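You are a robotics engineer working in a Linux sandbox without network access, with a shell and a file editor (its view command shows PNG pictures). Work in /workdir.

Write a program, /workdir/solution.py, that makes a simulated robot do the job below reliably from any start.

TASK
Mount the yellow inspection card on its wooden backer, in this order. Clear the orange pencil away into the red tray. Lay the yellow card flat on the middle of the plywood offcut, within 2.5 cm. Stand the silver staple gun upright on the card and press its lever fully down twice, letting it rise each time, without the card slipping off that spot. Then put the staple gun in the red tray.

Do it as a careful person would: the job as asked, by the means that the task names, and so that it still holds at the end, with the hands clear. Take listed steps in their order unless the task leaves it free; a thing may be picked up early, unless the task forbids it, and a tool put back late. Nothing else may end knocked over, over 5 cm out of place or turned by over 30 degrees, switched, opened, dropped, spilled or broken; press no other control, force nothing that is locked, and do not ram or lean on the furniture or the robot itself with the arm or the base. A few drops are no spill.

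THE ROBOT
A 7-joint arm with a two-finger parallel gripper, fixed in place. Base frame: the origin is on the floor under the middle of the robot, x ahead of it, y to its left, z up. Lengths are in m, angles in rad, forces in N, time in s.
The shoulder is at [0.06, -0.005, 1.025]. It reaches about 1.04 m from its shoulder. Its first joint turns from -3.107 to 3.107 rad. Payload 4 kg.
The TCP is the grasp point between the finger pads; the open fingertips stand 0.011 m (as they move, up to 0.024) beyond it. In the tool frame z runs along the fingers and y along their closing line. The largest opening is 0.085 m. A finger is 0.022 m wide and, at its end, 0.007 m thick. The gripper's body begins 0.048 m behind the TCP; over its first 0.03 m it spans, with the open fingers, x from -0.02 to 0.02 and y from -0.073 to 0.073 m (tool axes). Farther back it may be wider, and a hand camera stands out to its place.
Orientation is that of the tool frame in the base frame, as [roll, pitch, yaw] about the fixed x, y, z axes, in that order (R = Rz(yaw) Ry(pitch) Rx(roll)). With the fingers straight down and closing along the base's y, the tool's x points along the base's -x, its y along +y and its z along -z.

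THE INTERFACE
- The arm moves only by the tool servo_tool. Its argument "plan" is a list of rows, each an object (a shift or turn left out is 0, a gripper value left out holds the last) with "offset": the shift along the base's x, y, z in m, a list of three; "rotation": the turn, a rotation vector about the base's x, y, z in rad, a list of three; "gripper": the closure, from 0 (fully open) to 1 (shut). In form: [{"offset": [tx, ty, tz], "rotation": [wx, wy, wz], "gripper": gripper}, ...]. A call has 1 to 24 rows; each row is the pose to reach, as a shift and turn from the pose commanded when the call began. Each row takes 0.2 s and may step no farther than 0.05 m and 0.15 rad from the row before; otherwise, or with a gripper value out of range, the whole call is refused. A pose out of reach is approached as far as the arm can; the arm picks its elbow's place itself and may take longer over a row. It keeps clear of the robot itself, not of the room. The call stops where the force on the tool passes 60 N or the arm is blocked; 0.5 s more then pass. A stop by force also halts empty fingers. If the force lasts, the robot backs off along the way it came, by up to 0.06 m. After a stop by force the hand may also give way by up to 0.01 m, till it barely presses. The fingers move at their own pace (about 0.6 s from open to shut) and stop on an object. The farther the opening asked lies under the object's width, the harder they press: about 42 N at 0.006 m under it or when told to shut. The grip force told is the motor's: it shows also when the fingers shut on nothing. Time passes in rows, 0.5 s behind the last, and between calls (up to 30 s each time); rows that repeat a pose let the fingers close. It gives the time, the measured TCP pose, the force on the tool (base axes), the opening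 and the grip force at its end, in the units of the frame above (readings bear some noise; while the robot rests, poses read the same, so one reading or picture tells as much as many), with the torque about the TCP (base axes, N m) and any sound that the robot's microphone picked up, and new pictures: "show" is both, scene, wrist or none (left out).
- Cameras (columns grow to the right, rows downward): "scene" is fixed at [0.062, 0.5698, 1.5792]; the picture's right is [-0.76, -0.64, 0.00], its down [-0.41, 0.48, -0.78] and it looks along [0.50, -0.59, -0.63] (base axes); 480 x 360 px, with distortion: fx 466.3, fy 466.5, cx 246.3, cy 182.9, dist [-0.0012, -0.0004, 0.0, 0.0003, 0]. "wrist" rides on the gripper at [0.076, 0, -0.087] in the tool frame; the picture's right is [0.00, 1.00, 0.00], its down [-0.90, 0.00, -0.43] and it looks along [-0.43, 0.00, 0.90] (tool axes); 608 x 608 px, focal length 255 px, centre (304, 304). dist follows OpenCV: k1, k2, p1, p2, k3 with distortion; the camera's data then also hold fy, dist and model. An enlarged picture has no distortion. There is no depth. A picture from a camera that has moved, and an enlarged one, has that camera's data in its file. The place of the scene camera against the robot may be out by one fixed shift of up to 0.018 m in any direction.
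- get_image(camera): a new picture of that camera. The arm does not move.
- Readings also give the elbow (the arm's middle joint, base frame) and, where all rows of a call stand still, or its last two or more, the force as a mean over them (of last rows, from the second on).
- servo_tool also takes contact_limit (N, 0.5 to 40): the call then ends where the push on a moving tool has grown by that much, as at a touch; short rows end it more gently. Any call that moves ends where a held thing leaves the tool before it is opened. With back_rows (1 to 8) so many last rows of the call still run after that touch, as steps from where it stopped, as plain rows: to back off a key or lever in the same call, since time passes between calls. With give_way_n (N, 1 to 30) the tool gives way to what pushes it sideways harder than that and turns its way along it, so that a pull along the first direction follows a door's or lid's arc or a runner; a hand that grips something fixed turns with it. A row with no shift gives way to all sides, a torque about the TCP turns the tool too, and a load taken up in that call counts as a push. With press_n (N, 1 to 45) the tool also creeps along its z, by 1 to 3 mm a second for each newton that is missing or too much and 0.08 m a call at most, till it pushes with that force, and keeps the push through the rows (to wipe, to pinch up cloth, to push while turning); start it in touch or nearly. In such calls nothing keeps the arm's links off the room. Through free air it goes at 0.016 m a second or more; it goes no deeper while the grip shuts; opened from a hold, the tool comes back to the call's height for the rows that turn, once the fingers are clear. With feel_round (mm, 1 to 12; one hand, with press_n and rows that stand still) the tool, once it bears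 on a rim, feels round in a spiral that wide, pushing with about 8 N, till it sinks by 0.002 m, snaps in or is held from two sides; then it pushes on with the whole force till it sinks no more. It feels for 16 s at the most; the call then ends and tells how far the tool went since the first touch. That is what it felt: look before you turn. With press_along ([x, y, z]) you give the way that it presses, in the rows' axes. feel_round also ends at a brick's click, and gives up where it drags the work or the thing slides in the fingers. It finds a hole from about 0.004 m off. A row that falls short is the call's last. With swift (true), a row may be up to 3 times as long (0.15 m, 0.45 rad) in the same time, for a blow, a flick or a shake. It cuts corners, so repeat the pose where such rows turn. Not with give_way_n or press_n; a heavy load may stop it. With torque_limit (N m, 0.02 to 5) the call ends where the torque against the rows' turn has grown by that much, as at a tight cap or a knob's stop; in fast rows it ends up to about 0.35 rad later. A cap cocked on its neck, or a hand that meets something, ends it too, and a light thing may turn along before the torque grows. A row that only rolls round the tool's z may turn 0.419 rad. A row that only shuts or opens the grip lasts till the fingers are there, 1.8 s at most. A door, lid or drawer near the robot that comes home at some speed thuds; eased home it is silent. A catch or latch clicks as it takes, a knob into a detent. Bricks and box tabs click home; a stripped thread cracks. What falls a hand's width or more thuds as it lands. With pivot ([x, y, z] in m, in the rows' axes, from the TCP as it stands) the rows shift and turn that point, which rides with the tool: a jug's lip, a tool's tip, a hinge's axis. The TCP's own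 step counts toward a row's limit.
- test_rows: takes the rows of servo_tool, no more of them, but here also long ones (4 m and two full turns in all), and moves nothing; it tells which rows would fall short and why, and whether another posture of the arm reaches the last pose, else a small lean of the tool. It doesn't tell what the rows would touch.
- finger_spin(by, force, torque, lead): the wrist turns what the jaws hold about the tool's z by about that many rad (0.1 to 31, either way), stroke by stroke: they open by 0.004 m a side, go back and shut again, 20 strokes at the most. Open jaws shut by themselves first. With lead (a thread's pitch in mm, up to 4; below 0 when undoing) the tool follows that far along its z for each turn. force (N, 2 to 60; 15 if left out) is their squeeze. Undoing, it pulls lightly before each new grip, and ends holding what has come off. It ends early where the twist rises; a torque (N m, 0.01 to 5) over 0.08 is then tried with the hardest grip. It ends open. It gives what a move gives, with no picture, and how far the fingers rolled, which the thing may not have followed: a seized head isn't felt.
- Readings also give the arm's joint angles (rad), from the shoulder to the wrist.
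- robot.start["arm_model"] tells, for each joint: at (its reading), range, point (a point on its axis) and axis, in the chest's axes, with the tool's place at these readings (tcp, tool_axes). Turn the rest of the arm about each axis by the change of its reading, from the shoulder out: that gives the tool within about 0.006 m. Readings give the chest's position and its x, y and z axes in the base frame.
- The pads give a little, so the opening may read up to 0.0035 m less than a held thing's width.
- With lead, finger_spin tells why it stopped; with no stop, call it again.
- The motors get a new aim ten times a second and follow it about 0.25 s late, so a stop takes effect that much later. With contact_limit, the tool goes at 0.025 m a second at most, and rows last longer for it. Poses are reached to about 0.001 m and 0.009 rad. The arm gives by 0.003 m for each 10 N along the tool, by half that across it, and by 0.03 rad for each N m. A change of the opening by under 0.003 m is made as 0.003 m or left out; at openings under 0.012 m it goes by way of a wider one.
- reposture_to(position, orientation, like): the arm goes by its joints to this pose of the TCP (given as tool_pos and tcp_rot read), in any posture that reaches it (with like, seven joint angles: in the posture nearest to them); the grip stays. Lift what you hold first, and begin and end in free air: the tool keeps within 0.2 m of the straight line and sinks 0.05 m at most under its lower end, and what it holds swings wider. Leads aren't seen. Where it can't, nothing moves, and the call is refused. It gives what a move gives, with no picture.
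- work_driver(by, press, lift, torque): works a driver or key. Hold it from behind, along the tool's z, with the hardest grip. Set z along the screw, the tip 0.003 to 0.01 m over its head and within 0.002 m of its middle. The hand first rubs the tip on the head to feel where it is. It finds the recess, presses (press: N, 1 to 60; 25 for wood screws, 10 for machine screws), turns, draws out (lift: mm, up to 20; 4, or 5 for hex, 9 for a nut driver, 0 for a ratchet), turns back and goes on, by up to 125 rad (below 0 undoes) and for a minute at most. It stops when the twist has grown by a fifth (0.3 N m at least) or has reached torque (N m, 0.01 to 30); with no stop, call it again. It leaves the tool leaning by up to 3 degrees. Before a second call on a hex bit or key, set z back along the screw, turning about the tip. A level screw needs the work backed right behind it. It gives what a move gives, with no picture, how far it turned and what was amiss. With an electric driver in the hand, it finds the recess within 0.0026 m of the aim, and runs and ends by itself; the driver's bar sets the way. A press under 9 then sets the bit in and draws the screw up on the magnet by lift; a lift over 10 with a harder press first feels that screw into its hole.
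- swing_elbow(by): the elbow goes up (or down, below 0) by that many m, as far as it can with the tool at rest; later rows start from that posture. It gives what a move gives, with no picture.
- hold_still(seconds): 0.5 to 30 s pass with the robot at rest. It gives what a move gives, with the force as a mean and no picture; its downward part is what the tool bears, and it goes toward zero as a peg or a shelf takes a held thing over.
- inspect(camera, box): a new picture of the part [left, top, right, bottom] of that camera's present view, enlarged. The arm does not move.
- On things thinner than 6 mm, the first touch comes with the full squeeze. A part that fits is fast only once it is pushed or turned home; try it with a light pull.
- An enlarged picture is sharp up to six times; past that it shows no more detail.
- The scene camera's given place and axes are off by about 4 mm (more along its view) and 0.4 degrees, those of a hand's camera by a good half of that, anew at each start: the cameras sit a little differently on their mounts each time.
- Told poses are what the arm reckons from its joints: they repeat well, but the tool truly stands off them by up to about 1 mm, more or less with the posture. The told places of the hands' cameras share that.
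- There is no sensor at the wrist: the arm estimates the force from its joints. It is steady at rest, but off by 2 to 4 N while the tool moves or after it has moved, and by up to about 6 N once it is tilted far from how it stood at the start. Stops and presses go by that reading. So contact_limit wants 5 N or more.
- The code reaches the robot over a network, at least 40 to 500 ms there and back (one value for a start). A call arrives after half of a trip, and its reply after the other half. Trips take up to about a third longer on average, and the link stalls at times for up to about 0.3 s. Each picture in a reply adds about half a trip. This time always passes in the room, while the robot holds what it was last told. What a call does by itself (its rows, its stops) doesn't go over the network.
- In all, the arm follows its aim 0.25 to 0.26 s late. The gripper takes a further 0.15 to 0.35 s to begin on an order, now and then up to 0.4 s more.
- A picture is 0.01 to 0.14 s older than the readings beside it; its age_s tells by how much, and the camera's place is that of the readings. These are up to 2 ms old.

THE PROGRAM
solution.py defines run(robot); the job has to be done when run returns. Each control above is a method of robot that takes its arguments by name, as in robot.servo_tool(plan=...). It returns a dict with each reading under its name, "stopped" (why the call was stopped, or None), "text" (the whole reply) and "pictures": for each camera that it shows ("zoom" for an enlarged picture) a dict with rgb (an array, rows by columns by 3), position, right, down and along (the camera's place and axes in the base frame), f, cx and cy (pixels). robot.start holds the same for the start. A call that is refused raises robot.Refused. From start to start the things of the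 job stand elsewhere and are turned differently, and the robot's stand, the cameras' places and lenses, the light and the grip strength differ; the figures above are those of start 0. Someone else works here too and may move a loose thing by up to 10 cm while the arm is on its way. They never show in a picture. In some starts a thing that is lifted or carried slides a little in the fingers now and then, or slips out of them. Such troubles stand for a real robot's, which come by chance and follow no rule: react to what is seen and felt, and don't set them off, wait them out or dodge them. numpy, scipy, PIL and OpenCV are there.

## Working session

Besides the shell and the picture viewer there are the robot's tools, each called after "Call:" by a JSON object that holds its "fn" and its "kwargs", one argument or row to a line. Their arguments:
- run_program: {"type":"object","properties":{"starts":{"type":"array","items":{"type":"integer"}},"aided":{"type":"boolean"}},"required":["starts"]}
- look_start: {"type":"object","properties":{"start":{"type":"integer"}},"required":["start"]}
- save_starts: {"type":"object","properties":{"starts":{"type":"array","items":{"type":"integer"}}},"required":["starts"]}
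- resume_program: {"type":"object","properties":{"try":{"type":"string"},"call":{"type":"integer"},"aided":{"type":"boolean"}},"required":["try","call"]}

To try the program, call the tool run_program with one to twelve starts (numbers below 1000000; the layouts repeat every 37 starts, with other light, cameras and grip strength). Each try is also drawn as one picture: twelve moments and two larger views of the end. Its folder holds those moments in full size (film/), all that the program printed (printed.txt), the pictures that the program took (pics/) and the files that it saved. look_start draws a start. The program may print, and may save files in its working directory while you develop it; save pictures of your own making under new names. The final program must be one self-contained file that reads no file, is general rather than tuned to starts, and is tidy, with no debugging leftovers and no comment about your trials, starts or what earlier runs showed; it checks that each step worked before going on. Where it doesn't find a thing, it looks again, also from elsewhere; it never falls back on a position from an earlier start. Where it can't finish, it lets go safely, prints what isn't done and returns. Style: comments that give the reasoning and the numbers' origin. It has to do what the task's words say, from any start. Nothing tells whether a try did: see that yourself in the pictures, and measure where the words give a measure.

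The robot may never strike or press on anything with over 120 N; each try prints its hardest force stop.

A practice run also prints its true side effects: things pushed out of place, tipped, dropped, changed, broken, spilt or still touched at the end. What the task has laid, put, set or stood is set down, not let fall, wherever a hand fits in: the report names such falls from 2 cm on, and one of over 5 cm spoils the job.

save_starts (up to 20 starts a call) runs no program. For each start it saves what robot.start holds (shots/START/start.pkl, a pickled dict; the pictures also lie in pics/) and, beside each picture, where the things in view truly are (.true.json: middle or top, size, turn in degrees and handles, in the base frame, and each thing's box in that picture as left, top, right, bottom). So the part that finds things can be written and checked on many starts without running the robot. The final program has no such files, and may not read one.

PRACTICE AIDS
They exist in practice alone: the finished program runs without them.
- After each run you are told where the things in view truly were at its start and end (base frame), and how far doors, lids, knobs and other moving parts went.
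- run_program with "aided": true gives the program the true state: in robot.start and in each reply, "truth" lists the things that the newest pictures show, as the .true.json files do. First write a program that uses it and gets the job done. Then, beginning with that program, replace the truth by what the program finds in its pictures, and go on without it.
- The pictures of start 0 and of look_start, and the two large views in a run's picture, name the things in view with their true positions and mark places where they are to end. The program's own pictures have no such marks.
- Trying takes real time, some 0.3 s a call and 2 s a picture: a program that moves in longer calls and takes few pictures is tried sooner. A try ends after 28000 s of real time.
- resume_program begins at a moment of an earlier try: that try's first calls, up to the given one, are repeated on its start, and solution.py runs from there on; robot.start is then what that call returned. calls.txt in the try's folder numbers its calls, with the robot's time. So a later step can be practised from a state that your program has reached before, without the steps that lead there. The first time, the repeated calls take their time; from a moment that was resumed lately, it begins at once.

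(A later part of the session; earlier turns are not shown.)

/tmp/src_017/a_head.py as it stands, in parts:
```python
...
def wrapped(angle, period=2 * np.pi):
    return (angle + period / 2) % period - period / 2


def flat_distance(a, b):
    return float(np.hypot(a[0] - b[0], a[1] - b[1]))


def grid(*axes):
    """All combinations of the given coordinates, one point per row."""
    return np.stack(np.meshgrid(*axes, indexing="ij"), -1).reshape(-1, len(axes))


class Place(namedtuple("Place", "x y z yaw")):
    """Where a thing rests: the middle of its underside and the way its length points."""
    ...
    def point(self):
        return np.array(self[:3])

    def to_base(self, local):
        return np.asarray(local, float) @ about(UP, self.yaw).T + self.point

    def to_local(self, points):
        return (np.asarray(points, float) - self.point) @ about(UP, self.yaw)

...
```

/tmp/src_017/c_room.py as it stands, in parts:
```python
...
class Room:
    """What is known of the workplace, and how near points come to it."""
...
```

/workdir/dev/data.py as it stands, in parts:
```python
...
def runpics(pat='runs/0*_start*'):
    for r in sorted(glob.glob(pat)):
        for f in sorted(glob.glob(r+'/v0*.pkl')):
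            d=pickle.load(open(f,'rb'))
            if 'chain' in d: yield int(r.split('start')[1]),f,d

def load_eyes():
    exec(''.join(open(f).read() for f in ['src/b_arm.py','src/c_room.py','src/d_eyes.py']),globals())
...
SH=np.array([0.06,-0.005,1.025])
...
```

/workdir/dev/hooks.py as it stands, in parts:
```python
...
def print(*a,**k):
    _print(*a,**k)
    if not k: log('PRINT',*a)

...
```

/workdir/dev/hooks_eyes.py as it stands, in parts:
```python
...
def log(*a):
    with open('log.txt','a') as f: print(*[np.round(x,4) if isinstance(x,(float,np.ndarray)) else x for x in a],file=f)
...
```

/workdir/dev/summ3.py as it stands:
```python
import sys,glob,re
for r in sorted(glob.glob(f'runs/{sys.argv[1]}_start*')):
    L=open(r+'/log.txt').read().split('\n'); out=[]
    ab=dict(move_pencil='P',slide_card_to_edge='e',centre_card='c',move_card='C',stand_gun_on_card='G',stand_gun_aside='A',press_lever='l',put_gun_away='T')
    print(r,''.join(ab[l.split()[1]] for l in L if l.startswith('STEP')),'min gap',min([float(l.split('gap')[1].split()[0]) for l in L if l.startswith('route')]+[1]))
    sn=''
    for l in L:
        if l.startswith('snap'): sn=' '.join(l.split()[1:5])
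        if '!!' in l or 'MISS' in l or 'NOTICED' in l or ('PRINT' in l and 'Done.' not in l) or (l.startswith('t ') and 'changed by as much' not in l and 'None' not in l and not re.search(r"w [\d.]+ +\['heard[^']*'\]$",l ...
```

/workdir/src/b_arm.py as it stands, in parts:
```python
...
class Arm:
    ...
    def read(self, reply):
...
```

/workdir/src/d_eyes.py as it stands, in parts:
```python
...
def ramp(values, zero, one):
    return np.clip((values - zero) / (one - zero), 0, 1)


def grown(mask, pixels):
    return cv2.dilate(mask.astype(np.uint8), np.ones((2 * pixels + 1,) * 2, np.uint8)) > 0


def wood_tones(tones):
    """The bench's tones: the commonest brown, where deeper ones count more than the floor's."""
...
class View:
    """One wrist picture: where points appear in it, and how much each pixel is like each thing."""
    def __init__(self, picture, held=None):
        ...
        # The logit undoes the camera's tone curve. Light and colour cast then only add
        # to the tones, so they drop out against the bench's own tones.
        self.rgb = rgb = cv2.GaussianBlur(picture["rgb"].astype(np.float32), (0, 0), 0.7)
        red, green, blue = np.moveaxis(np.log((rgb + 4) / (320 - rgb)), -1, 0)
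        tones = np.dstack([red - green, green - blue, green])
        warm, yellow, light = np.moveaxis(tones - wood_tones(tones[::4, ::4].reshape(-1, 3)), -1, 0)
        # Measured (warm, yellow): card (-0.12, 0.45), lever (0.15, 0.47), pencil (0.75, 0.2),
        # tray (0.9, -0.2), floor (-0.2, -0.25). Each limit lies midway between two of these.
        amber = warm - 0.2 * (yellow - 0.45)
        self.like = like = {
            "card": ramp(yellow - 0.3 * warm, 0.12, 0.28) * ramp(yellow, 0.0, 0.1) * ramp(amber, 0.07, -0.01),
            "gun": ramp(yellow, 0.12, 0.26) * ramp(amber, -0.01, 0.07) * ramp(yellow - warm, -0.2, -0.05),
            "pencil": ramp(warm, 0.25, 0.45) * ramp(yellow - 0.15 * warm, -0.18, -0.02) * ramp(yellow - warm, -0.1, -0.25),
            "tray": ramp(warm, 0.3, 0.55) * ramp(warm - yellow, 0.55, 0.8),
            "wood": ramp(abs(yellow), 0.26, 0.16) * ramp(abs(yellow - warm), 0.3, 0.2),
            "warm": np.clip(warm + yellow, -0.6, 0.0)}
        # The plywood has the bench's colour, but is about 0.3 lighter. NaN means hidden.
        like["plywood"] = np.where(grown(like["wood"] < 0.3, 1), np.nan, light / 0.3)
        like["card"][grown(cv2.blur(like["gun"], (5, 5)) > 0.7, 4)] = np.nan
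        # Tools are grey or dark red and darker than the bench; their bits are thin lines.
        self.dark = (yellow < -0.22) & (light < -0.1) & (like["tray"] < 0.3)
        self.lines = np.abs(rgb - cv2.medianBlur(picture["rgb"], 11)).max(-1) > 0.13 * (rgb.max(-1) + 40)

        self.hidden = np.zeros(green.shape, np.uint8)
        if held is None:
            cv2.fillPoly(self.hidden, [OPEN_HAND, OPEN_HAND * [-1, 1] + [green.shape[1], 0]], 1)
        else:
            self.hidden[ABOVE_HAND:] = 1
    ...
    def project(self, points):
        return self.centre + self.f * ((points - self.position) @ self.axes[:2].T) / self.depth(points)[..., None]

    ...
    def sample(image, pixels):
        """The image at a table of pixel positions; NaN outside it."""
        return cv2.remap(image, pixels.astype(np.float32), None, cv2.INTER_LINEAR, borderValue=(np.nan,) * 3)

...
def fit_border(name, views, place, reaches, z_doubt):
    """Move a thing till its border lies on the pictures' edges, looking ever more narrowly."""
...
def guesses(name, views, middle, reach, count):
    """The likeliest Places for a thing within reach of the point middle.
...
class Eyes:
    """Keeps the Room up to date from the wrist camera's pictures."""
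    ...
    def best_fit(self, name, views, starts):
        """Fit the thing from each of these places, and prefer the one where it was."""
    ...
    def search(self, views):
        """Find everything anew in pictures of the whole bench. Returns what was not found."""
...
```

```bash
cd /workdir; python3 dev/summ3.py 020 | grep -v 'carry | card MISS\|moved 1[0-9] !!\|moved 2[0-2] !!' | cut -c1-220
```

```text
runs/020_start230 PeCCcGllT min gap 0.0055
     | PRINT plan {'name': 'card', 'frac': 0.4894688583100759, 'done': False} /workdir/runs/020_start230
    16 t 152.1 locate | PRINT DROP card at [ 0.4909 -0.1205  0.9339] lowest 0.0429 t 177.8
    16 t 152.1 locate | PRINT Setback: dropped (test). Looking again.
runs/020_start231 PeCe min gap 0.0131
     | PRINT plan {'name': 'card', 'frac': 0.49592241072471227, 'done': False} /workdir/runs/020_start231
    16 t 154.0 locate | PRINT DROP card at [ 0.6493 -0.0689  0.9464] lowest 0.0586 t 177.3
    16 t 154.0 locate | PRINT Setback: dropped (test). Looking again.
    19 t 233.9 locate | card MISS [ 0.6504 -0.1319  0.8807] 10 share 0.00 n 0 doubt 45.0 err [120.5 371.6 880.7] -29.8 tilt 180
    22 t 246.4 locate/survey | card MISS [1.0224 0.3398 0.8807] 93 share 0.01 n 1 doubt 35.4 err [120.5 371.6 880.7] -29.8 tilt 180
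    26 t 271.4 locate/survey | card MISS [1.0355 0.02   0.8807] 0 share 0.00 n 0 doubt 45.0 err [120.5 371.6 880.7] -29.8 tilt 180
    26 t 271.4 locate/survey | gun MISS [0.2245 0.5755 0.8807] 172 share 0.43 n 53 doubt 3.8 err [0.6 0.9 0.7] 0.2 tilt 0
    30 t 296.4 locate | card MISS [ 0.6504 -0.1319  0.8807] 10 share 0.00 n 0 doubt 45.0 err [120.5 371.6 880.7] -29.8 tilt 180
    33 t 309.3 locate/survey | card MISS [0.3287 0.595  0.8807] -0 share 0.01 n 1 doubt 34.9 err [120.5 371.6 880.7] -29.8 tilt 180
    37 t 332.6 locate/survey | card MISS [ 0.9265 -0.0607  0.8807] -5 share 0.07 n 19 doubt 7.0 err [120.5 371.6 880.7] -29.8 tilt 180
    41 t 356.9 locate | card MISS [ 0.6504 -0.1319  0.8807] 10 share 0.00 n 0 doubt 45.0 err [120.5 371.6 880.7] -29.8 tilt 180
    44 t 369.5 locate/survey | card MISS [ 0.9291 -0.0578  0.8807] -14 share 0.01 n 4 doubt 22.3 err [120.5 371.6 880.7] -29.8 tilt 180
    48 t 394.6 locate/survey | card MISS [1.0765 0.2598 0.8807] 56 share 0.03 n 8 doubt 9.2 err [120.5 371.6 880.7] -29.8 tilt 180
    51 t 414.5 locate/survey | PRINT Setback: the card cannot be seen. Looking again.
    52 t 423.0 locate | card MISS [ 0.6504 -0.1319  0.8807] 10 share 0.00 n 0 doubt 45.0 err [120.5 371.6 880.7] -29.8 tilt 180
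    55 t 436.1 locate/survey | card MISS [0.4551 0.5016 0.8807] 1 share 0.00 n 0 doubt 45.0 err [120.5 371.6 880.7] -29.8 tilt 180
    59 t 459.8 locate/survey | card MISS [ 0.9449 -0.0582  0.8807] -77 share 0.02 n 5 doubt 19.7 err [120.5 371.6 880.7] -29.8 tilt 180
    63 t 484.0 locate | card MISS [ 0.6504 -0.1319  0.8807] 10 share 0.00 n 0 doubt 45.0 err [120.5 371.6 880.7] -29.8 tilt 180
    66 t 496.4 locate/survey | card MISS [0.3558 0.4783 0.8807] 93 share 0.00 n 0 doubt 45.0 err [120.5 371.6 880.7] -29.8 tilt 180
    70 t 519.3 locate/survey | card MISS [ 0.9253 -0.0608  0.8807] -6 share 0.05 n 14 doubt 7.4 err [120.5 371.6 880.7] -29.8 tilt 180
    74 t 543.4 locate | card MISS [ 0.6504 -0.1319  0.8807] 10 share 0.00 n 0 doubt 45.0 err [120.5 371.6 880.7] -29.8 tilt 180
    77 t 555.9 locate/survey | card MISS [0.3343 0.5996 0.8807] -4 share 0.01 n 1 doubt 35.0 err [120.5 371.6 880.7] -29.8 tilt 180
    81 t 579.8 locate/survey | card MISS [1.1304 0.1657 0.8807] -2 share 0.02 n 4 doubt 23.6 err [120.5 371.6 880.7] -29.8 tilt 180
    84 t 598.9 locate/survey | PRINT Setback: the card cannot be seen. Looking again.
    85 t 607.4 locate | card MISS [ 0.6504 -0.1319  0.8807] 10 share 0.00 n 0 doubt 45.0 err [120.5 371.6 880.7] -29.8 tilt 180
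    88 t 620.1 locate/survey | card MISS [0.9616 0.0489 0.8807] 66 share 0.01 n 4 doubt 22.7 err [120.5 371.6 880.7] -29.8 tilt 180
    92 t 644.3 locate/survey | card MISS [1.0143 0.2637 0.8807] 91 share 0.01 n 2 doubt 34.3 err [120.5 371.6 880.7] -29.8 tilt 180
    96 t 668.3 locate | card MISS [ 0.6504 -0.1319  0.8807] 10 share 0.00 n 0 doubt 45.0 err [120.5 371.6 880.7] -29.8 tilt 180
    99 t 681.8 locate/survey | card MISS [0.3311 0.595  0.8807] 0 share 0.01 n 1 doubt 35.0 err [120.5 371.6 880.7] -29.8 tilt 180
    103 t 707.1 locate/survey | card MISS [ 1.0453 -0.0466  0.8807] 0 share 0.08 n 19 doubt 11.3 err [120.5 371.6 880.7] -29.8 tilt 180
    107 t 731.9 locate | card MISS [ 0.6504 -0.1319  0.8807] 10 share 0.00 n 0 doubt 45.0 err [120.5 371.6 880.7] -29.8 tilt 180
    110 t 744.5 locate/survey | card MISS [ 0.8254 -0.0685  0.8807] 89 share 0.01 n 3 doubt 23.5 err [120.5 371.6 880.7] -29.8 tilt 180
    114 t 769.4 locate/survey | card MISS [1.1101 0.2421 0.8807] 90 share 0.01 n 2 doubt 34.7 err [120.5 371.6 880.7] -29.8 tilt 180
    117 t 791.1 locate/survey | PRINT Setback: the card cannot be seen. Looking again.
    118 t 799.7 locate | card MISS [ 0.6504 -0.1319  0.8807] 10 share 0.00 n 0 doubt 45.0 err [120.5 371.6 880.7] -29.8 tilt 180
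    121 t 812.8 locate/survey | card MISS [0.44   0.585  0.8807] 90 share 0.00 n 0 doubt 45.0 err [120.5 371.6 880.7] -29.8 tilt 180
    125 t 837.1 locate/survey | card MISS [1.1331 0.2302 0.8807] 8 share 0.02 n 5 doubt 19.3 err [120.5 371.6 880.7] -29.8 tilt 180
    129 t 863.6 locate | card MISS [ 0.6504 -0.1319  0.8807] 10 share 0.00 n 0 doubt 45.0 err [120.5 371.6 880.7] -29.8 tilt 180
    132 t 876.6 locate/survey | card MISS [0.3524 0.585  0.8807] 90 share 0.01 n 1 doubt 34.5 err [120.5 371.6 880.7] -29.8 tilt 180
    136 t 900.6 locate/survey | card MISS [ 1.0454 -0.088   0.8807] -0 share 0.07 n 16 doubt 13.1 err [120.5 371.6 880.7] -29.8 tilt 180
    140 t 925.8 locate | card MISS [ 0.6504 -0.1319  0.8807] 10 share 0.00 n 0 doubt 45.0 err [120.5 371.6 880.7] -29.8 tilt 180
    143 t 939.4 locate/survey | card MISS [0.3524 0.585  0.8807] 90 share 0.01 n 1 doubt 34.6 err [120.5 371.6 880.7] -29.8 tilt 180
    147 t 965.0 locate/survey | card MISS [ 0.9281 -0.0696  0.8807] -0 share 0.06 n 16 doubt 13.3 err [120.5 371.6 880.7] -29.8 tilt 180
    150 t 985.7 locate/survey | PRINT Setback: the card cannot be seen. Looking again.
    151 t 994.5 locate | card MISS [ 0.6504 -0.1319  0.8807] 10 share 0.00 n 0 doubt 45.0 err [120.5 371.6 880.7] -29.8 tilt 180
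    154 t 1007.8 locate/survey | card MISS [ 0.9263 -0.0429  0.8807] 6 share 0.01 n 5 doubt 16.6 err [120.5 371.6 880.7] -29.8 tilt 180
    158 t 1034.0 locate/survey | card MISS [1.0136 0.3792 0.8807] -66 share 0.01 n 3 doubt 23.9 err [120.5 371.6 880.7] -29.8 tilt 180
    162 t 1059.9 locate | card MISS [ 0.6504 -0.1319  0.8807] 10 share 0.00 n 0 doubt 45.0 err [120.5 371.6 880.7] -29.8 tilt 180
    165 t 1073.0 locate/survey | card MISS [0.9182 0.0439 0.8807] -6 share 0.01 n 3 doubt 34.7 err [120.5 371.6 880.7] -29.8 tilt 180
    169 t 1097.4 locate/survey | card MISS [1.0253 0.3498 0.8807] 90 share 0.02 n 6 doubt 13.0 err [120.5 371.6 880.7] -29.8 tilt 180
    173 t 1124.9 locate | card MISS [ 0.6504 -0.1319  0.8807] 10 share 0.00 n 0 doubt 45.0 err [120.5 371.6 880.7] -29.8 tilt 180
    176 t 1138.0 locate/survey | card MISS [0.3512 0.585  0.8807] 90 share 0.01 n 1 doubt 34.5 err [120.5 371.6 880.7] -29.8 tilt 180
    180 t 1163.3 locate/survey | card MISS [1.0162 0.2663 0.8807] 90 share 0.01 n 2 doubt 34.6 err [120.5 371.6 880.7] -29.8 tilt 180
    183 t 1182.9 locate/survey | PRINT Setback: the card cannot be seen. Looking again.
    184 t 1191.5 locate | card MISS [ 0.6504 -0.1319  0.8807] 10 share 0.00 n 0 doubt 45.0 err [120.5 371.6 880.7] -29.8 tilt 180
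    187 t 1204.7 locate/survey | card MISS [0.4318 0.585  0.8807] 89 share 0.01 n 1 doubt 34.6 err [120.5 371.6 880.7] -29.8 tilt 180
    191 t 1231.5 locate/survey | card MISS [1.1153 0.4735 0.8807] -6 share 0.01 n 2 doubt 35.8 err [120.5 371.6 880.7] -29.8 tilt 180
    195 t 1259.0 locate | card MISS [ 0.6504 -0.1319  0.8807] 10 share 0.00 n 0 doubt 45.0 err [120.5 371.6 880.7] -29.8 tilt 180
    198 t 1271.9 locate/survey | card MISS [0.3514 0.585  0.8807] 90 share 0.01 n 1 doubt 34.5 err [120.5 371.6 880.7] -29.8 tilt 180
    202 t 1298.2 locate/survey | card MISS [1.0166 0.3421 0.8807] 90 share 0.00 n 1 doubt 35.1 err [120.5 371.6 880.7] -29.8 tilt 180
    206 t 1327.1 locate | card MISS [ 0.6504 -0.1319  0.8807] 10 share 0.00 n 0 doubt 45.0 err [120.5 371.6 880.7] -29.8 tilt 180
    209 t 1339.8 locate/survey | card MISS [ 0.9238 -0.0622  0.8807] 92 share 0.01 n 5 doubt 34.0 err [120.5 371.6 880.7] -29.8 tilt 180
    213 t 1366.5 locate/survey | card MISS [0.9192 0.317  0.8807] 14 share 0.01 n 4 doubt 14.7 err [120.5 371.6 880.7] -29.8 tilt 180
    216 t 1388.0 locate/survey | PRINT Setback: the card cannot be seen. Looking again.
    217 t 1397.4 locate | card MISS [ 0.6504 -0.1319  0.8807] 10 share 0.00 n 0 doubt 45.0 err [120.5 371.6 880.7] -29.8 tilt 180
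    220 t 1410.5 locate/survey | card MISS [ 0.9064 -0.0748  0.8807] 72 share 0.01 n 4 doubt 22.4 err [120.5 371.6 880.7] -29.8 tilt 180
    224 t 1436.0 locate/survey | card MISS [ 0.9439 -0.0012  0.8807] 87 share 0.07 n 16 doubt 10.5 err [120.5 371.6 880.7] -29.8 tilt 180
    228 t 1463.0 locate | card MISS [ 0.6504 -0.1319  0.8807] 10 share 0.00 n 0 doubt 45.0 err [120.5 371.6 880.7] -29.8 tilt 180
    231 t 1476.1 locate/survey | card MISS [0.44   0.585  0.8807] 90 share 0.00 n 0 doubt 45.0 err [120.5 371.6 880.7] -29.8 tilt 180
    235 t 1500.5 locate/survey | card MISS [1.1368 0.2299 0.8807] 7 share 0.02 n 7 doubt 17.8 err [120.5 371.6 880.7] -29.8 tilt 180
    239 t 1528.8 locate | card MISS [ 0.6504 -0.1319  0.8807] 10 share 0.00 n 0 doubt 45.0 err [120.5 371.6 880.7] -29.8 tilt 180
    242 t 1541.8 locate/survey | card MISS [0.3517 0.585  0.8807] 90 share 0.01 n 1 doubt 34.5 err [120.5 371.6 880.7] -29.8 tilt 180
    246 t 1566.4 locate/survey | card MISS [1.0247 0.2798 0.8807] 87 share 0.01 n 5 doubt 20.0 err [120.5 371.6 880.7] -29.8 tilt 180
    249 t 1587.9 locate/survey | PRINT Setback: the card cannot be seen. Looking again.
    250 t 1596.5 locate | card MISS [ 0.6504 -0.1319  0.8807] 10 share 0.00 n 0 doubt 45.0 err [120.5 371.6 880.7] -29.8 tilt 180
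    253 t 1609.3 locate/survey | card MISS [0.44   0.585  0.8807] 90 share 0.00 n 0 doubt 45.0 err [120.5 371.6 880.7] -29.8 tilt 180
    257 t 1634.6 locate/survey | card MISS [1.1499 0.2064 0.8807] -14 share 0.01 n 4 doubt 23.8 err [120.5 371.6 880.7] -29.8 tilt 180
    261 t 1663.7 locate | card MISS [ 0.6504 -0.1319  0.8807] 10 share 0.00 n 0 doubt 45.0 err [120.5 371.6 880.7] -29.8 tilt 180
    264 t 1677.4 locate/survey | card MISS [ 0.947  -0.0368  0.8807] -61 share 0.02 n 7 doubt 20.1 err [120.5 371.6 880.7] -29.8 tilt 180
    268 t 1703.7 locate/survey | card MISS [1.1624 0.4992 0.8807] 90 share 0.01 n 2 doubt 33.9 err [120.5 371.6 880.7] -29.8 tilt 180
    272 t 1731.2 locate | card MISS [ 0.6504 -0.1319  0.8807] 10 share 0.00 n 0 doubt 45.0 err [120.5 371.6 880.7] -29.8 tilt 180
    275 t 1743.8 locate/survey | card MISS [0.9158 0.0697 0.8807] 90 share 0.01 n 2 doubt 34.9 err [120.5 371.6 880.7] -29.8 tilt 180
    279 t 1770.3 locate/survey | card MISS [ 0.9277 -0.0722  0.8807] 89 share 0.01 n 2 doubt 23.9 err [120.5 371.6 880.7] -29.8 tilt 180
    282 t 1791.0 locate/survey | PRINT Setback: the card cannot be seen. Looking again.
    283 t 1799.7 locate | card MISS [ 0.6504 -0.1319  0.8807] 10 share 0.00 n 0 doubt 45.0 err [120.5 371.6 880.7] -29.8 tilt 180
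    286 t 1812.7 locate/survey | card MISS [0.44   0.585  0.8807] 90 share 0.00 n 0 doubt 45.0 err [120.5 371.6 880.7] -29.8 tilt 180
    290 t 1838.0 locate/survey | card MISS [ 0.9276 -0.0626  0.8807] -0 share 0.05 n 14 doubt 14.6 err [120.5 371.6 880.7] -29.8 tilt 180
    294 t 1864.5 locate | card MISS [ 0.6504 -0.1319  0.8807] 10 share 0.00 n 0 doubt 45.0 err [120.5 371.6 880.7] -29.8 tilt 180
    297 t 1877.1 locate/survey | card MISS [1.0405 0.315  0.8807] -0 share 0.00 n 0 doubt 45.0 err [120.5 371.6 880.7] -29.8 tilt 180
    301 t 1901.6 locate/survey | card MISS [1.0227 0.3861 0.8807] 91 share 0.01 n 2 doubt 21.8 err [120.5 371.6 880.7] -29.8 tilt 180
    305 t 1928.5 locate | card MISS [ 0.6504 -0.1319  0.8807] 10 share 0.00 n 0 doubt 45.0 err [120.5 371.6 880.7] -29.8 tilt 180
    308 t 1941.4 locate/survey | card MISS [0.44   0.585  0.8807] 90 share 0.00 n 0 doubt 45.0 err [120.5 371.6 880.7] -29.8 tilt 180
    312 t 1970.5 locate/survey | card MISS [1.135  0.3814 0.8807] 2 share 0.01 n 2 doubt 31.9 err [120.5 371.6 880.7] -29.8 tilt 180
    315 t 1992.2 locate/survey | PRINT Setback: the card cannot be seen. Looking again.
    316 t 2001.0 locate | card MISS [ 0.6504 -0.1319  0.8807] 10 share 0.00 n 0 doubt 45.0 err [120.5 371.6 880.7] -29.8 tilt 180
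    319 t 2014.3 locate/survey | card MISS [0.9651 0.004  0.8807] 35 share 0.01 n 3 doubt 23.0 err [120.5 371.6 880.7] -29.8 tilt 180
    323 t 2040.3 locate/survey | card MISS [0.9465 0.0201 0.8807] 91 share 0.04 n 10 doubt 17.8 err [120.5 371.6 880.7] -29.8 tilt 180
    327 t 2067.5 locate | card MISS [ 0.6504 -0.1319  0.8807] 10 share 0.00 n 0 doubt 45.0 err [120.5 371.6 880.7] -29.8 tilt 180
    330 t 2080.6 locate/survey | card MISS [0.8175 0.0454 0.8807] 4 share 0.01 n 2 doubt 23.5 err [120.5 371.6 880.7] -29.8 tilt 180
    334 t 2104.2 locate/survey | card MISS [ 0.948  -0.0972  0.8807] 91 share 0.03 n 9 doubt 18.9 err [120.5 371.6 880.7] -29.8 tilt 180
    338 t 2129.5 locate | card MISS [ 0.6504 -0.1319  0.8807] 10 share 0.00 n 0 doubt 45.0 err [120.5 371.6 880.7] -29.8 tilt 180
    341 t 2142.4 locate/survey | card MISS [0.3501 0.5851 0.8807] 91 share 0.01 n 1 doubt 34.7 err [120.5 371.6 880.7] -29.8 tilt 180
    345 t 2167.4 locate/survey | card MISS [ 0.9418 -0.0489  0.8807] 4 share 0.01 n 3 doubt 23.7 err [120.5 371.6 880.7] -29.8 tilt 180
    348 t 2187.3 locate/survey | PRINT Setback: the card cannot be seen. Looking again.
    349 t 2196.3 locate | card MISS [ 0.6504 -0.1319  0.8807] 10 share 0.00 n 0 doubt 45.0 err [120.5 371.6 880.7] -29.8 tilt 180
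    352 t 2209.3 locate/survey | card MISS [0.4548 0.4967 0.8807] -4 share 0.00 n 0 doubt 45.0 err [120.5 371.6 880.7] -29.8 tilt 180
    356 t 2234.1 locate/survey | card MISS [ 0.9263 -0.0219  0.8807] 2 share 0.05 n 13 doubt 14.4 err [120.5 371.6 880.7] -29.8 tilt 180
    360 t 2264.6 locate | card MISS [ 0.6504 -0.1319  0.8807] 10 share 0.00 n 0 doubt 45.0 err [120.5 371.6 880.7] -29.8 tilt 180
    363 t 2279.1 locate/survey | card MISS [0.35   0.585  0.8807] 90 share 0.00 n 0 doubt 45.0 err [120.5 371.6 880.7] -29.8 tilt 180
    367 t 2303.7 locate/survey | card MISS [ 0.9246 -0.0706  0.8807] 90 share 0.01 n 2 doubt 23.7 err [120.5 371.6 880.7] -29.8 tilt 180
    371 t 2330.2 locate | card MISS [ 0.6504 -0.1319  0.8807] 10 share 0.00 n 0 doubt 45.0 err [120.5 371.6 880.7] -29.8 tilt 180
    374 t 2343.9 locate/survey | card MISS [0.35   0.585  0.8807] 90 share 0.00 n 0 doubt 45.0 err [120.5 371.6 880.7] -29.8 tilt 180
    378 t 2368.6 locate/survey | card MISS [1.1649 0.4234 0.8807] 38 share 0.00 n 1 doubt 36.3 err [120.5 371.6 880.7] -29.8 tilt 180
    381 t 2390.3 locate/survey | PRINT Setback: the card cannot be seen. Looking again.
    381 t 2390.3 locate/survey | PRINT Not done: sliding the card to the edge, nor what follows it.
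runs/020_start232 PeCeCcGllT min gap 0.0056
     | PRINT plan {'name': 'card', 'frac': 0.3481345728268284, 'done': False} /workdir/runs/020_start232
    16 t 174.9 locate | PRINT DROP card at [ 0.5768 -0.1338  0.9487] lowest 0.0652 t 197.6
    16 t 174.9 locate | PRINT Setback: dropped (test). Looking again.
runs/020_start233 PeCeCcGllT min gap -1.0
     | PRINT plan {'name': 'card', 'frac': 0.968215774070053, 'done': False} /workdir/runs/020_start233
    3 t 14.1 survey | reposture False [-0.57 -0.18  0.03  1.4   0.    1.42 -0.  ] -> [-0.57 -0.18  0.03  1.4   0.    1.42 -0.  ]
    20 t 165.9 locate | PRINT DROP card at [ 0.4434 -0.0209  0.9518] lowest 0.0482 t 201.8
    20 t 165.9 locate | PRINT Setback: dropped (test). Looking again.
    40 t 507.4 put_gun_away/move_gun/carry | tray MISS [0.521  0.2952 0.8808] 175 share 0.87 n 40 doubt 30.0 err [-4.  -1.8  0.8] 0.2 tilt 0
runs/020_start234 PeCcGllT min gap 0.0139
     | PRINT plan {'name': 'card', 'frac': 0.8328644860909077, 'done': False} /workdir/runs/020_start234
    16 t 155.8 locate | PRINT DROP card at [0.3726 0.0237 1.0082] lowest 0.1101 t 190.8
    16 t 155.8 locate | PRINT Setback: dropped (test). Looking again.
    17 t 204.3 locate | card ok [0.39   0.0047 0.8986] 20 share 0.94 n 105 doubt 0.8 moved 29 !! err [1.9 2.2 0.6] 0.3 tilt 0 edge 153
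    28 t 353.4 locate | pencil MISS [0.616  0.2932 0.8846] 181 share 0.57 n 74 doubt 2.8 err [-4.8  0.1  0.6] -0.3 tilt 0
    33 t 413.4 locate | pencil MISS [0.6297 0.2935 0.8846] 181 share 0.52 n 67 doubt 3.8 err [-4.8  0.1  0.6] -0.3 tilt 0
runs/020_start235 PeCeCcGllT min gap 0.0183
     | PRINT plan {'name': 'card', 'frac': 0.66844686404435, 'done': False} /workdir/runs/020_start235
    16 t 148.8 locate | PRINT DROP card at [ 0.4424 -0.0849  0.9681] lowest 0.0741 t 171.4
    16 t 148.8 locate | PRINT Setback: dropped (test). Looking again.
    16 t 148.8 locate | t 181.2 [ 0.651  -0.2328  0.9091] F [ 1.3 -2.5  4.1] w 0.0 stopped in row 5: the held thing left the tool; the commanded pose is  []
    17 t 192.9 locate | card ok [ 0.6622 -0.137   0.8806] -7 share 0.95 n 107 doubt 0.8 moved 48 !! err [-0.8 -0.1  0.6] 0.4 tilt 0 edge 63
```

```bash
cd /workdir; sed -i 's/^    sn=.*$/    sn=""; n=0/' dev/summ3.py; python3 - <<'E'
s=open('/workdir/dev/summ3.py').read()
s=s.replace("or 'reposture False' in l: print('   ',sn,'|',l.strip()[:170])","or 'reposture False' in l:\n            if 'carry' in sn and 'card MISS' in l or re.search(r'card ok.*moved (1\\d|2[0-2]) !!',l): continue\n            n+=1\n            if n<12: print('   ',sn,'|',l.strip()[:170])")
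open('/workdir/dev/summ3.py','w').write(s)
E
for k in pencil card gun tray plywood; do echo $k; grep -h -A3 "^snap.* locate ('$k'" runs/01[689]*/log.txt runs/020_start23[0245]/log.txt | grep "^   $k" | awk '{for(i=1;i<=NF;i++) if($i=="share") s=$(i+1); else if($i=="doubt") d=$(i+1); print s"/"d}' | sort | head -8 | tr '\n' ' '; echo; done; echo partner; grep -h -A3 "^snap.* locate ('tray', 'pencil'" runs/01[689]*/log.txt | grep "^   pencil" | awk '{for(i=1;i<=NF;i++) if($i=="share") s=$(i+1); else if($i=="doubt") d=$(i+1); print s"/"d}' | sort | head -12 | tr '\n' ' '; grep -A2 "snap 1[0-2] " runs/020_start234/log.txt | grep pencil | cut -c1-150
cat > /tmp/m.py <<'E'
exec(open('dev/data.py').read())
load_eyes()
ims=[]
for f in ['runs/020_start234/v028.pkl','runs/020_start234/v011.pkl','runs/018_start206/v042.pkl']:
    d=pickle.load(open(f,'rb')); v=View(d['pic']); pl=Place(*d['things']['pencil']); c=v.project(pl.point[None])[0].astype(int)
    sl=np.s_[max(c[1]-100,0):max(c[1]-100,0)+200,max(c[0]-100,0):max(c[0]-100,0)+200]
    ims.append(cv2.resize(np.ascontiguousarray(d['pic']['rgb'][sl][...,::-1]),(400,400))); ims.append(cv2.cvtColor(cv2.resize((np.nan_to_num(v.like['pencil'][sl])*255).astype(np.uint8),(400,400)),cv2.COLOR_GRAY2BGR))
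cv2.imwrite('view/a.png',np.vstack([np.hstack(ims[0::2]),np.hstack(ims[1::2])]))
E
python3 /tmp/m.py
```

```text
pencil
0.76/1.8 0.87/1.5 0.87/1.8 0.89/1.6 0.90/1.4 0.90/1.6 0.91/1.4 0.91/1.6 
card
0.92/0.9 0.92/0.9 0.92/0.9 0.92/0.9 0.92/0.9 0.92/0.9 0.92/0.9 0.92/0.9 
gun
0.81/1.2 0.83/0.9 0.83/1.0 0.83/1.0 0.83/1.0 0.83/1.1 0.83/1.2 0.84/0.9 
tray
0.84/1.0 0.87/0.9 0.88/0.7 0.88/0.8 0.88/1.0 0.88/1.0 0.89/1.0 0.89/1.0 
plywood
0.92/0.9 0.92/0.9 0.93/0.8 0.93/0.8 0.93/0.8 0.93/0.8 0.93/0.9 0.93/0.9 
partner
0.09/5.2 0.28/30.1 0.40/2.6 0.44/3.4 0.50/3.5 0.67/2.6 0.68/2.3 0.68/2.6 0.70/2.1 0.71/2.4 0.73/2.4 0.74/2.1 snap 10 t 77.2 _w/move_pencil/carry ('tray',) w 0.0139
snap 11 t 99.8 locate ('pencil',) w 0.0852
   pencil ok [0.629  0.2958 0.8845] 181 share 0.87 n 108 doubt 1.5 moved 2 err [-4.8  0.1  0.5] -0.3 tilt 0
```

View /workdir/view/a.png

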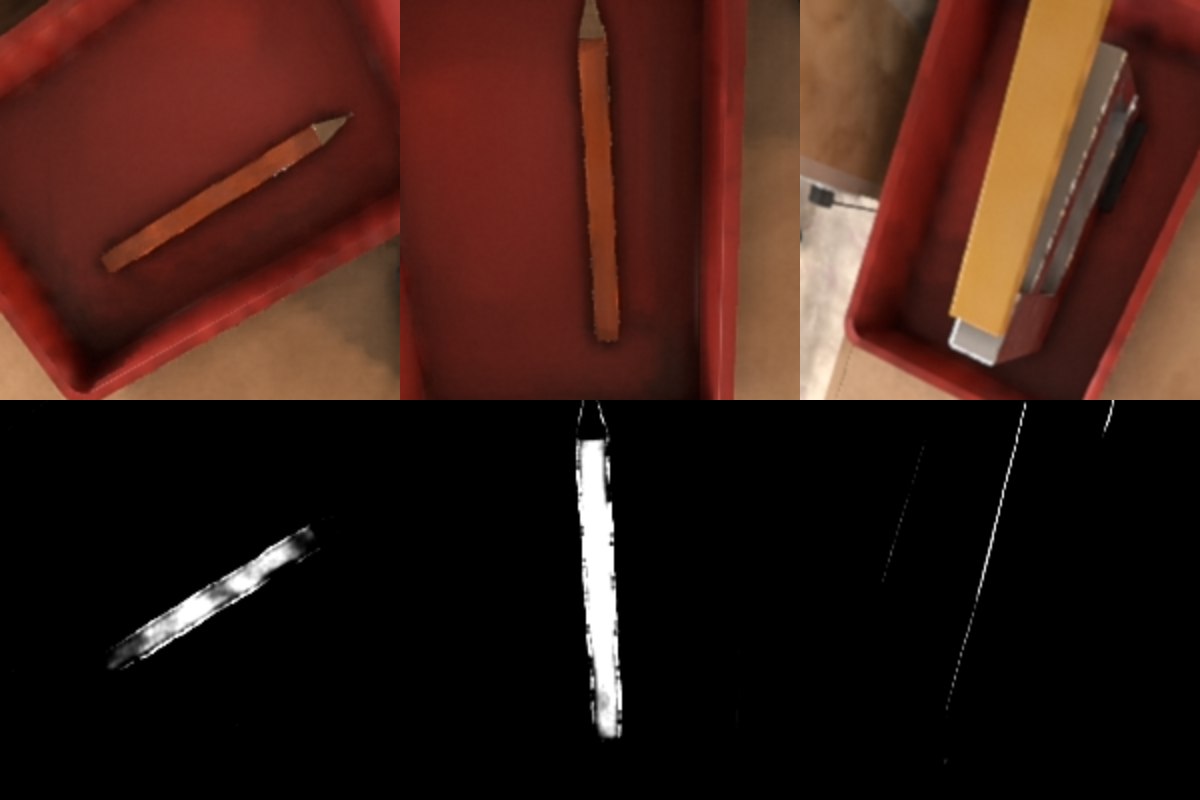

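```bash
cd /workdir; cat > /tmp/c.py <<'E'
exec(open('dev/data.py').read())
load_eyes()
rows=[]
for s,f,d in list(runpics('runs/01[689]*'))+list(runpics('runs/020_start23[02345]')):
    if 'locate' not in d['chain'] or not d['tag'] or 'pencil' not in d['tag']: continue
    th={k:Place(*p) for k,p in d['things'].items()}
    if flat_distance(th['gun'],th['tray'])<0.1: continue
    v=View(d['pic']); rgb=v.rgb
    red, green, blue = np.moveaxis(np.log((rgb + 4) / (320 - rgb)), -1, 0)
    tones = np.dstack([red - green, green - blue, green]); w=wood_tones(tones[::4, ::4].reshape(-1, 3)); tones=tones-w
    fit=fit_border('pencil',[v],th['pencil'],(0.012,0.006,0.004),0.004); p=fit.place
    P=v.sample(tones,v.project(p.to_base(grid(np.linspace(-.07,.07,30),[-.003,0,.003],[0.007])))[None])[0]
    B=v.sample(tones,v.project(p.to_base(grid(np.linspace(-.07,.07,30),[-.014,.014],[0.0])))[None])[0]
    intray=flat_distance(p,th['tray'])<0.1
    rows.append((intray,fit.share,*np.median(P,0),*np.median(B,0),*w,np.percentile(P[:,1]-0.15*P[:,0],10),np.percentile(B[:,1]-0.15*B[:,0],90),s))
R=np.array(rows); np.set_printoptions(precision=2,suppress=True,linewidth=170)
for t in (1,0):
    Q=R[R[:,0]==t]; print('intray',t,len(Q)); print(np.percentile(Q[:,1:-1],[0,10,50,90,100],axis=0))
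Q=R[R[:,0]==1]; print(Q[np.argsort(Q[:,1])[:8],1:])
E
python3 /tmp/c.py
```

```text
intray 1 74
[[ 0.07  0.45 -0.12 -0.99  0.37 -0.45 -1.87  0.39  0.41 -1.23 -0.22 -0.47]
 [ 0.84  0.57  0.12 -0.83  0.6  -0.33 -1.76  0.45  0.47 -1.03 -0.06 -0.41]
 [ 0.92  0.69  0.2  -0.63  0.7  -0.28 -1.58  0.54  0.54 -0.55 -0.01 -0.35]
 [ 0.94  0.77  0.25 -0.48  0.76 -0.2  -1.36  0.62  0.6  -0.36  0.04 -0.26]
 [ 0.95  0.85  0.33 -0.37  0.87 -0.12 -1.21  0.78  0.72 -0.21  0.1  -0.15]]
intray 0 49
[[ 0.91  0.7   0.2  -0.47 -0.08 -0.06 -0.14  0.39  0.4  -0.88  0.01 -0.03]
 [ 0.93  0.78  0.25 -0.44 -0.06 -0.06 -0.08  0.46  0.45 -0.67  0.04 -0.03]
 [ 0.94  0.86  0.28 -0.34 -0.05 -0.04 -0.02  0.54  0.53 -0.47  0.07 -0.01]
 [ 0.95  1.    0.3  -0.25 -0.03 -0.03  0.08  0.61  0.57 -0.08  0.1   0.  ]
 [ 0.95  1.15  0.33 -0.13  0.06  0.05  0.37  0.67  0.61  0.01  0.12  0.09]]
[[  0.07   0.45  -0.12  -0.88   0.37  -0.45  -1.72   0.62   0.72  -0.38  -0.22  -0.47 115.  ]
 [  0.52   0.47   0.02  -0.87   0.54  -0.33  -1.72   0.65   0.59  -0.47  -0.13  -0.38 234.  ]
 [  0.64   0.7    0.16  -0.76   0.62  -0.31  -1.56   0.61   0.48  -0.45  -0.03  -0.38 113.  ]
 [  0.73   0.58   0.06  -0.75   0.6   -0.34  -1.69   0.6    0.58  -0.36  -0.12  -0.4  215.  ]
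 [  0.73   0.6    0.06  -0.74   0.67  -0.33  -1.64   0.48   0.54  -0.4   -0.11  -0.38 111.  ]
 [  0.74   0.63   0.11  -0.78   0.67  -0.34  -1.57   0.49   0.54  -0.38  -0.13  -0.38 111.  ]
 [  0.82   0.74   0.21  -0.73   0.69  -0.31  -1.78   0.6    0.54  -0.31  -0.02  -0.38 206.  ]
 [  0.83   0.6    0.12  -0.67   0.69  -0.29  -1.59   0.55   0.56  -0.69  -0.06  -0.35 222.  ]]
```

```bash
cd /workdir; cat > /tmp/c2.py <<'E'
exec(open('dev/data.py').read())
load_eyes()
np.set_printoptions(precision=2,suppress=True,linewidth=200)
for pat in ['runs/016_start115','runs/020_start234']:
  print(pat)
  for s,f,d in runpics(pat):
    if not d['things']: continue
    th={k:Place(*p) for k,p in d['things'].items()}
    v=View(d['pic']); rgb=v.rgb
    red, green, blue = np.moveaxis(np.log((rgb + 4) / (320 - rgb)), -1, 0)
    tones = np.dstack([red - green, green - blue, green]); w=wood_tones(tones[::4, ::4].reshape(-1, 3))
    tones[v.hidden>0]=np.nan
    P=v.sample(tones,v.project(th['tray'].to_base(grid(np.linspace(-.1,.1,10),[-.06,0,.06],[0.004])))[None])[0]
    if np.isfinite(P[:,0]).sum()>15 and ('pencil' in d['tag'] or 'tray' in d['tag'] or 'survey' in d['chain']): print(f[-8:],d['tag'],'wood',w,'trayfloor',np.nanmedian(P,0),'mean rgb',rgb.mean((0,1)))
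ims=[cv2.resize(pickle.load(open(f,'rb'))['pic']['rgb'][...,::-1],(456,456)) for f in sys.argv[1:]]
if ims: cv2.imwrite('view/a.png',np.hstack(ims))
E
grep -B3 'share 0.09' runs/016_start115/log.txt | cut -c1-120; python3 /tmp/c2.py
```

```text
route [0.4929 0.2457 1.186 ] cost 0.3329 gap 0.0267 n 16 cpu 0.0
snap 24 t 306.4 locate ('tray', 'pencil') w 0.0852
   tray ok [0.5585 0.2398 0.8802] 8 share 0.93 n 105 doubt 0.9 moved 1
   pencil MISS [0.5621 0.2105 0.8842] 8 share 0.09 n 12 doubt 5.2
runs/016_start115
v004.pkl () wood [ 0.58  0.66 -0.03] trayfloor [ 1.14  0.36 -1.27] mean rgb [153.75 123.52  88.81]
v005.pkl ('tray',) wood [ 0.6   0.64 -0.48] trayfloor [ 1.05  0.26 -1.79] mean rgb [135.95 109.19  85.57]
v008.pkl ('tray',) wood [ 0.52  0.58 -0.39] trayfloor [ 1.23  0.25 -1.77] mean rgb [124.72  80.42  62.92]
v009.pkl ('pencil',) wood [ 0.5   0.54 -0.47] trayfloor [ 1.17  0.28 -2.03] mean rgb [122.08  91.71  71.9 ]
v024.pkl ('tray', 'pencil') wood [ 0.62  0.72 -0.38] trayfloor [ 1.07  0.26 -1.81] mean rgb [140.06 110.    83.27]
v027.pkl ('tray',) wood [ 0.54  0.6  -0.48] trayfloor [ 0.34  0.18 -0.67] mean rgb [123.28  98.72  83.75]
v029.pkl ('tray', 'pencil') wood [ 0.56  0.62 -0.52] trayfloor [ 0.77  0.28 -2.21] mean rgb [129.79 105.57  81.39]
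runs/020_start234
v004.pkl () wood [ 0.66  0.6  -0.13] trayfloor [ 1.29  0.3  -1.57] mean rgb [152.84 118.9   89.17]
v005.pkl () wood [ 0.64  0.58 -0.29] trayfloor [ 1.36  0.3  -2.05] mean rgb [146.21 113.92  87.34]
v006.pkl () wood [ 0.63  0.55 -0.32] trayfloor [ 1.3   0.27 -2.05] mean rgb [137.13 104.02  81.72]
v007.pkl ('tray',) wood [ 0.62  0.65 -0.71] trayfloor [ 1.17  0.25 -2.14] mean rgb [116.23  83.66  63.43]
v010.pkl ('tray',) wood [ 0.67  0.6  -0.37] trayfloor [ 1.25  0.24 -1.86] mean rgb [121.5   72.57  55.5 ]
v011.pkl ('pencil',) wood [ 0.57  0.53 -0.52] trayfloor [ 1.23  0.27 -2.18] mean rgb [114.09  79.99  60.38]
v028.pkl ('tray', 'pencil') wood [ 0.65  0.59 -0.47] trayfloor [ 1.2   0.25 -2.  ] mean rgb [125.35  91.98  70.62]
v031.pkl ('tray',) wood [ 0.61  0.55 -0.59] trayfloor [ 0.75  0.29 -0.65] mean rgb [119.28  86.91  65.42]
v033.pkl ('tray', 'pencil') wood [ 0.6   0.57 -0.62] trayfloor [ 0.96  0.28 -2.35] mean rgb [115.53  85.91  64.21]
```

```bash
cd /workdir; cat > dev/t_pencil.py <<'E'
exec(open('dev/data.py').read())
load_eyes()
np.set_printoptions(precision=2,suppress=True,linewidth=200)
T,F=[],[]
for s,f,d in list(runpics('runs/01[689]*'))+list(runpics('runs/020_start23[02345]')):
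    if 'locate' not in d['chain'] or not d['tag'] or 'pencil' not in d['tag']: continue
    th={k:Place(*p) for k,p in d['things'].items()}
    v=View(d['pic']); room=Room(); room.top=d['top']; room.things.update(th); e=Eyes(None,room,SH); known=th['pencil']
    fits=[e.best_fit('pencil',[v],[st]) for st in [known,*guesses('pencil',[v],known.point,0.15,4)]]
    near=[x for x in fits if flat_distance(x.place,known)<0.015]; far=[x for x in fits if abs(known.to_local(x.place.point)[1])>0.012 or abs(wrapped(known.yaw-x.place.yaw,np.pi))>0.2]
    if flat_distance(th['gun'],th['tray'])>0.1: T.append((max([x.share for x in near]+[0]),f[5:]))
    F.append((max([x.share for x in far]+[0]),f[5:]))
print('true',[(round(a,2),b) for a,b in sorted(T)[:6]],np.median([a for a,b in T])); print('false',[(round(a,2),b) for a,b in sorted(F)[::-1][:6]])
E
python3 dev/t_pencil.py; python3 - <<'E'
p='/workdir/src/d_eyes.py'; s=open(p).read()
old=s[s.index('        amber = warm - 0.2'):s.index('        # Tools are grey or dark red')]
new='''        amber, orange = warm - 0.2 * (yellow - 0.45), yellow - 0.15 * warm
        self.like = like = {
            "card": ramp(yellow - 0.3 * warm, 0.12, 0.28) * ramp(yellow, 0.0, 0.1) * ramp(amber, 0.07, -0.01),
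            "gun": ramp(yellow, 0.12, 0.26) * ramp(amber, -0.01, 0.07) * ramp(yellow - warm, -0.2, -0.05),
            "tray": ramp(warm, 0.3, 0.55) * ramp(warm - yellow, 0.55, 0.8),
            "wood": ramp(abs(yellow), 0.26, 0.16) * ramp(abs(yellow - warm), 0.3, 0.2),
            "warm": np.clip(warm + yellow, -0.6, 0.0)}
        # The pencil is told from the tray by the tray's own tone. Where red meets
        # yellow or brown, the blur leaves a thin orange line, which is wiped out.
        orange -= np.median(np.r_[orange[like["tray"] > 0.5], np.full(2000, -0.33)])
        like["pencil"] = cv2.morphologyEx(
            ramp(warm, 0.25, 0.45) * ramp(orange, 0.13, 0.29) * ramp(warm - yellow, 0.1, 0.25),
            cv2.MORPH_OPEN, np.ones((3, 3)))
        # The plywood has the bench's colour, but is about 0.3 lighter. NaN means hidden.
        like["plywood"] = np.where(grown(like["wood"] < 0.3, 1), np.nan, light / 0.3)
        like["card"][grown(cv2.blur(like["gun"], (5, 5)) > 0.7, 4)] = np.nan
'''
s=s.replace(old,new); open(p,'w').write(s)
E
python3 dev/t_pencil.py; cat dev/t_search.py | head -30
```

```text
true [(0, '016_start113/v015.pkl'), (np.float64(0.09), '016_start115/v024.pkl'), (np.float64(0.57), '020_start234/v028.pkl'), (np.float64(0.68), '016_start111/v024.pkl'), (np.float64(0.71), '019_start215/v037.pkl'), (np.float64(0.76), '016_start111/v009.pkl')] 0.9360886414492965
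false [(np.float64(0.9), '016_start113/v015.pkl'), (np.float64(0.44), '018_start206/v042.pkl'), (np.float64(0.26), '016_start112/v031.pkl'), (np.float64(0.01), '016_start115/v024.pkl'), (0, '020_start235/v038.pkl'), (0, '020_start235/v033.pkl')]
true [(0, '016_start113/v015.pkl'), (np.float64(0.68), '020_start234/v028.pkl'), (np.float64(0.85), '018_start206/v034.pkl'), (np.float64(0.86), '019_start208/v014.pkl'), (np.float64(0.86), '019_start222/v036.pkl'), (np.float64(0.87), '019_start208/v036.pkl')] 0.9362474571156717
false [(np.float64(0.92), '016_start113/v015.pkl'), (np.float64(0.05), '018_start206/v042.pkl'), (0, '020_start235/v038.pkl'), (0, '020_start235/v033.pkl'), (0, '020_start235/v011.pkl'), (0, '020_start235/v008.pkl')]
exec(open('dev/data.py').read()); load_eyes()
np.set_printoptions(precision=1,suppress=True,linewidth=170)
ims=[]
for s,r,ds in surveys(sys.argv[1]):
    views=[View(d['pic']) for d in ds]; room=Room(); e=Eyes(None,room,SH); t=time.time()
    fits={}
    found=set(NAMES)-set(e.search(views[:3])); T=layout_truth(s); o=bench_frame(s)
    print(r,'top',room.top and round((room.top-0.88)*1000,1),'missing',set(NAMES)-found,f'{time.time()-t:.1f}s', end=' ')
    if room.edge is not None: print('edge',(o.to_local(room.edge.point)[1]+0.2).round(4),np.degrees(wrapped(room.edge.yaw-o.yaw+np.pi/2)).round(2),'end',o.to_local(room.edge.to_base([0,room.end,0]))[0].round(3),end='')
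    print('\n  ',*[f'{k} {err(k,f,seen_place(k,T[k]))}' for k,f in room.things.items()])
    if room.clutter:
        ims.append(show_hull(room,s))
        for fs in (r+'/v004.pkl',r+'/v00[67].pkl'):
            for f in glob.glob(fs): e.clutter.carve(View(pickle.load(open(f,'rb'))['pic']))
            room.clutter=e.clutter.distances(); ims.append(show_hull(room,s))
montage([cv2.resize(i,None,fx=0.85,fy=0.85,interpolation=cv2.INTER_AREA) for i in ims],6)
```

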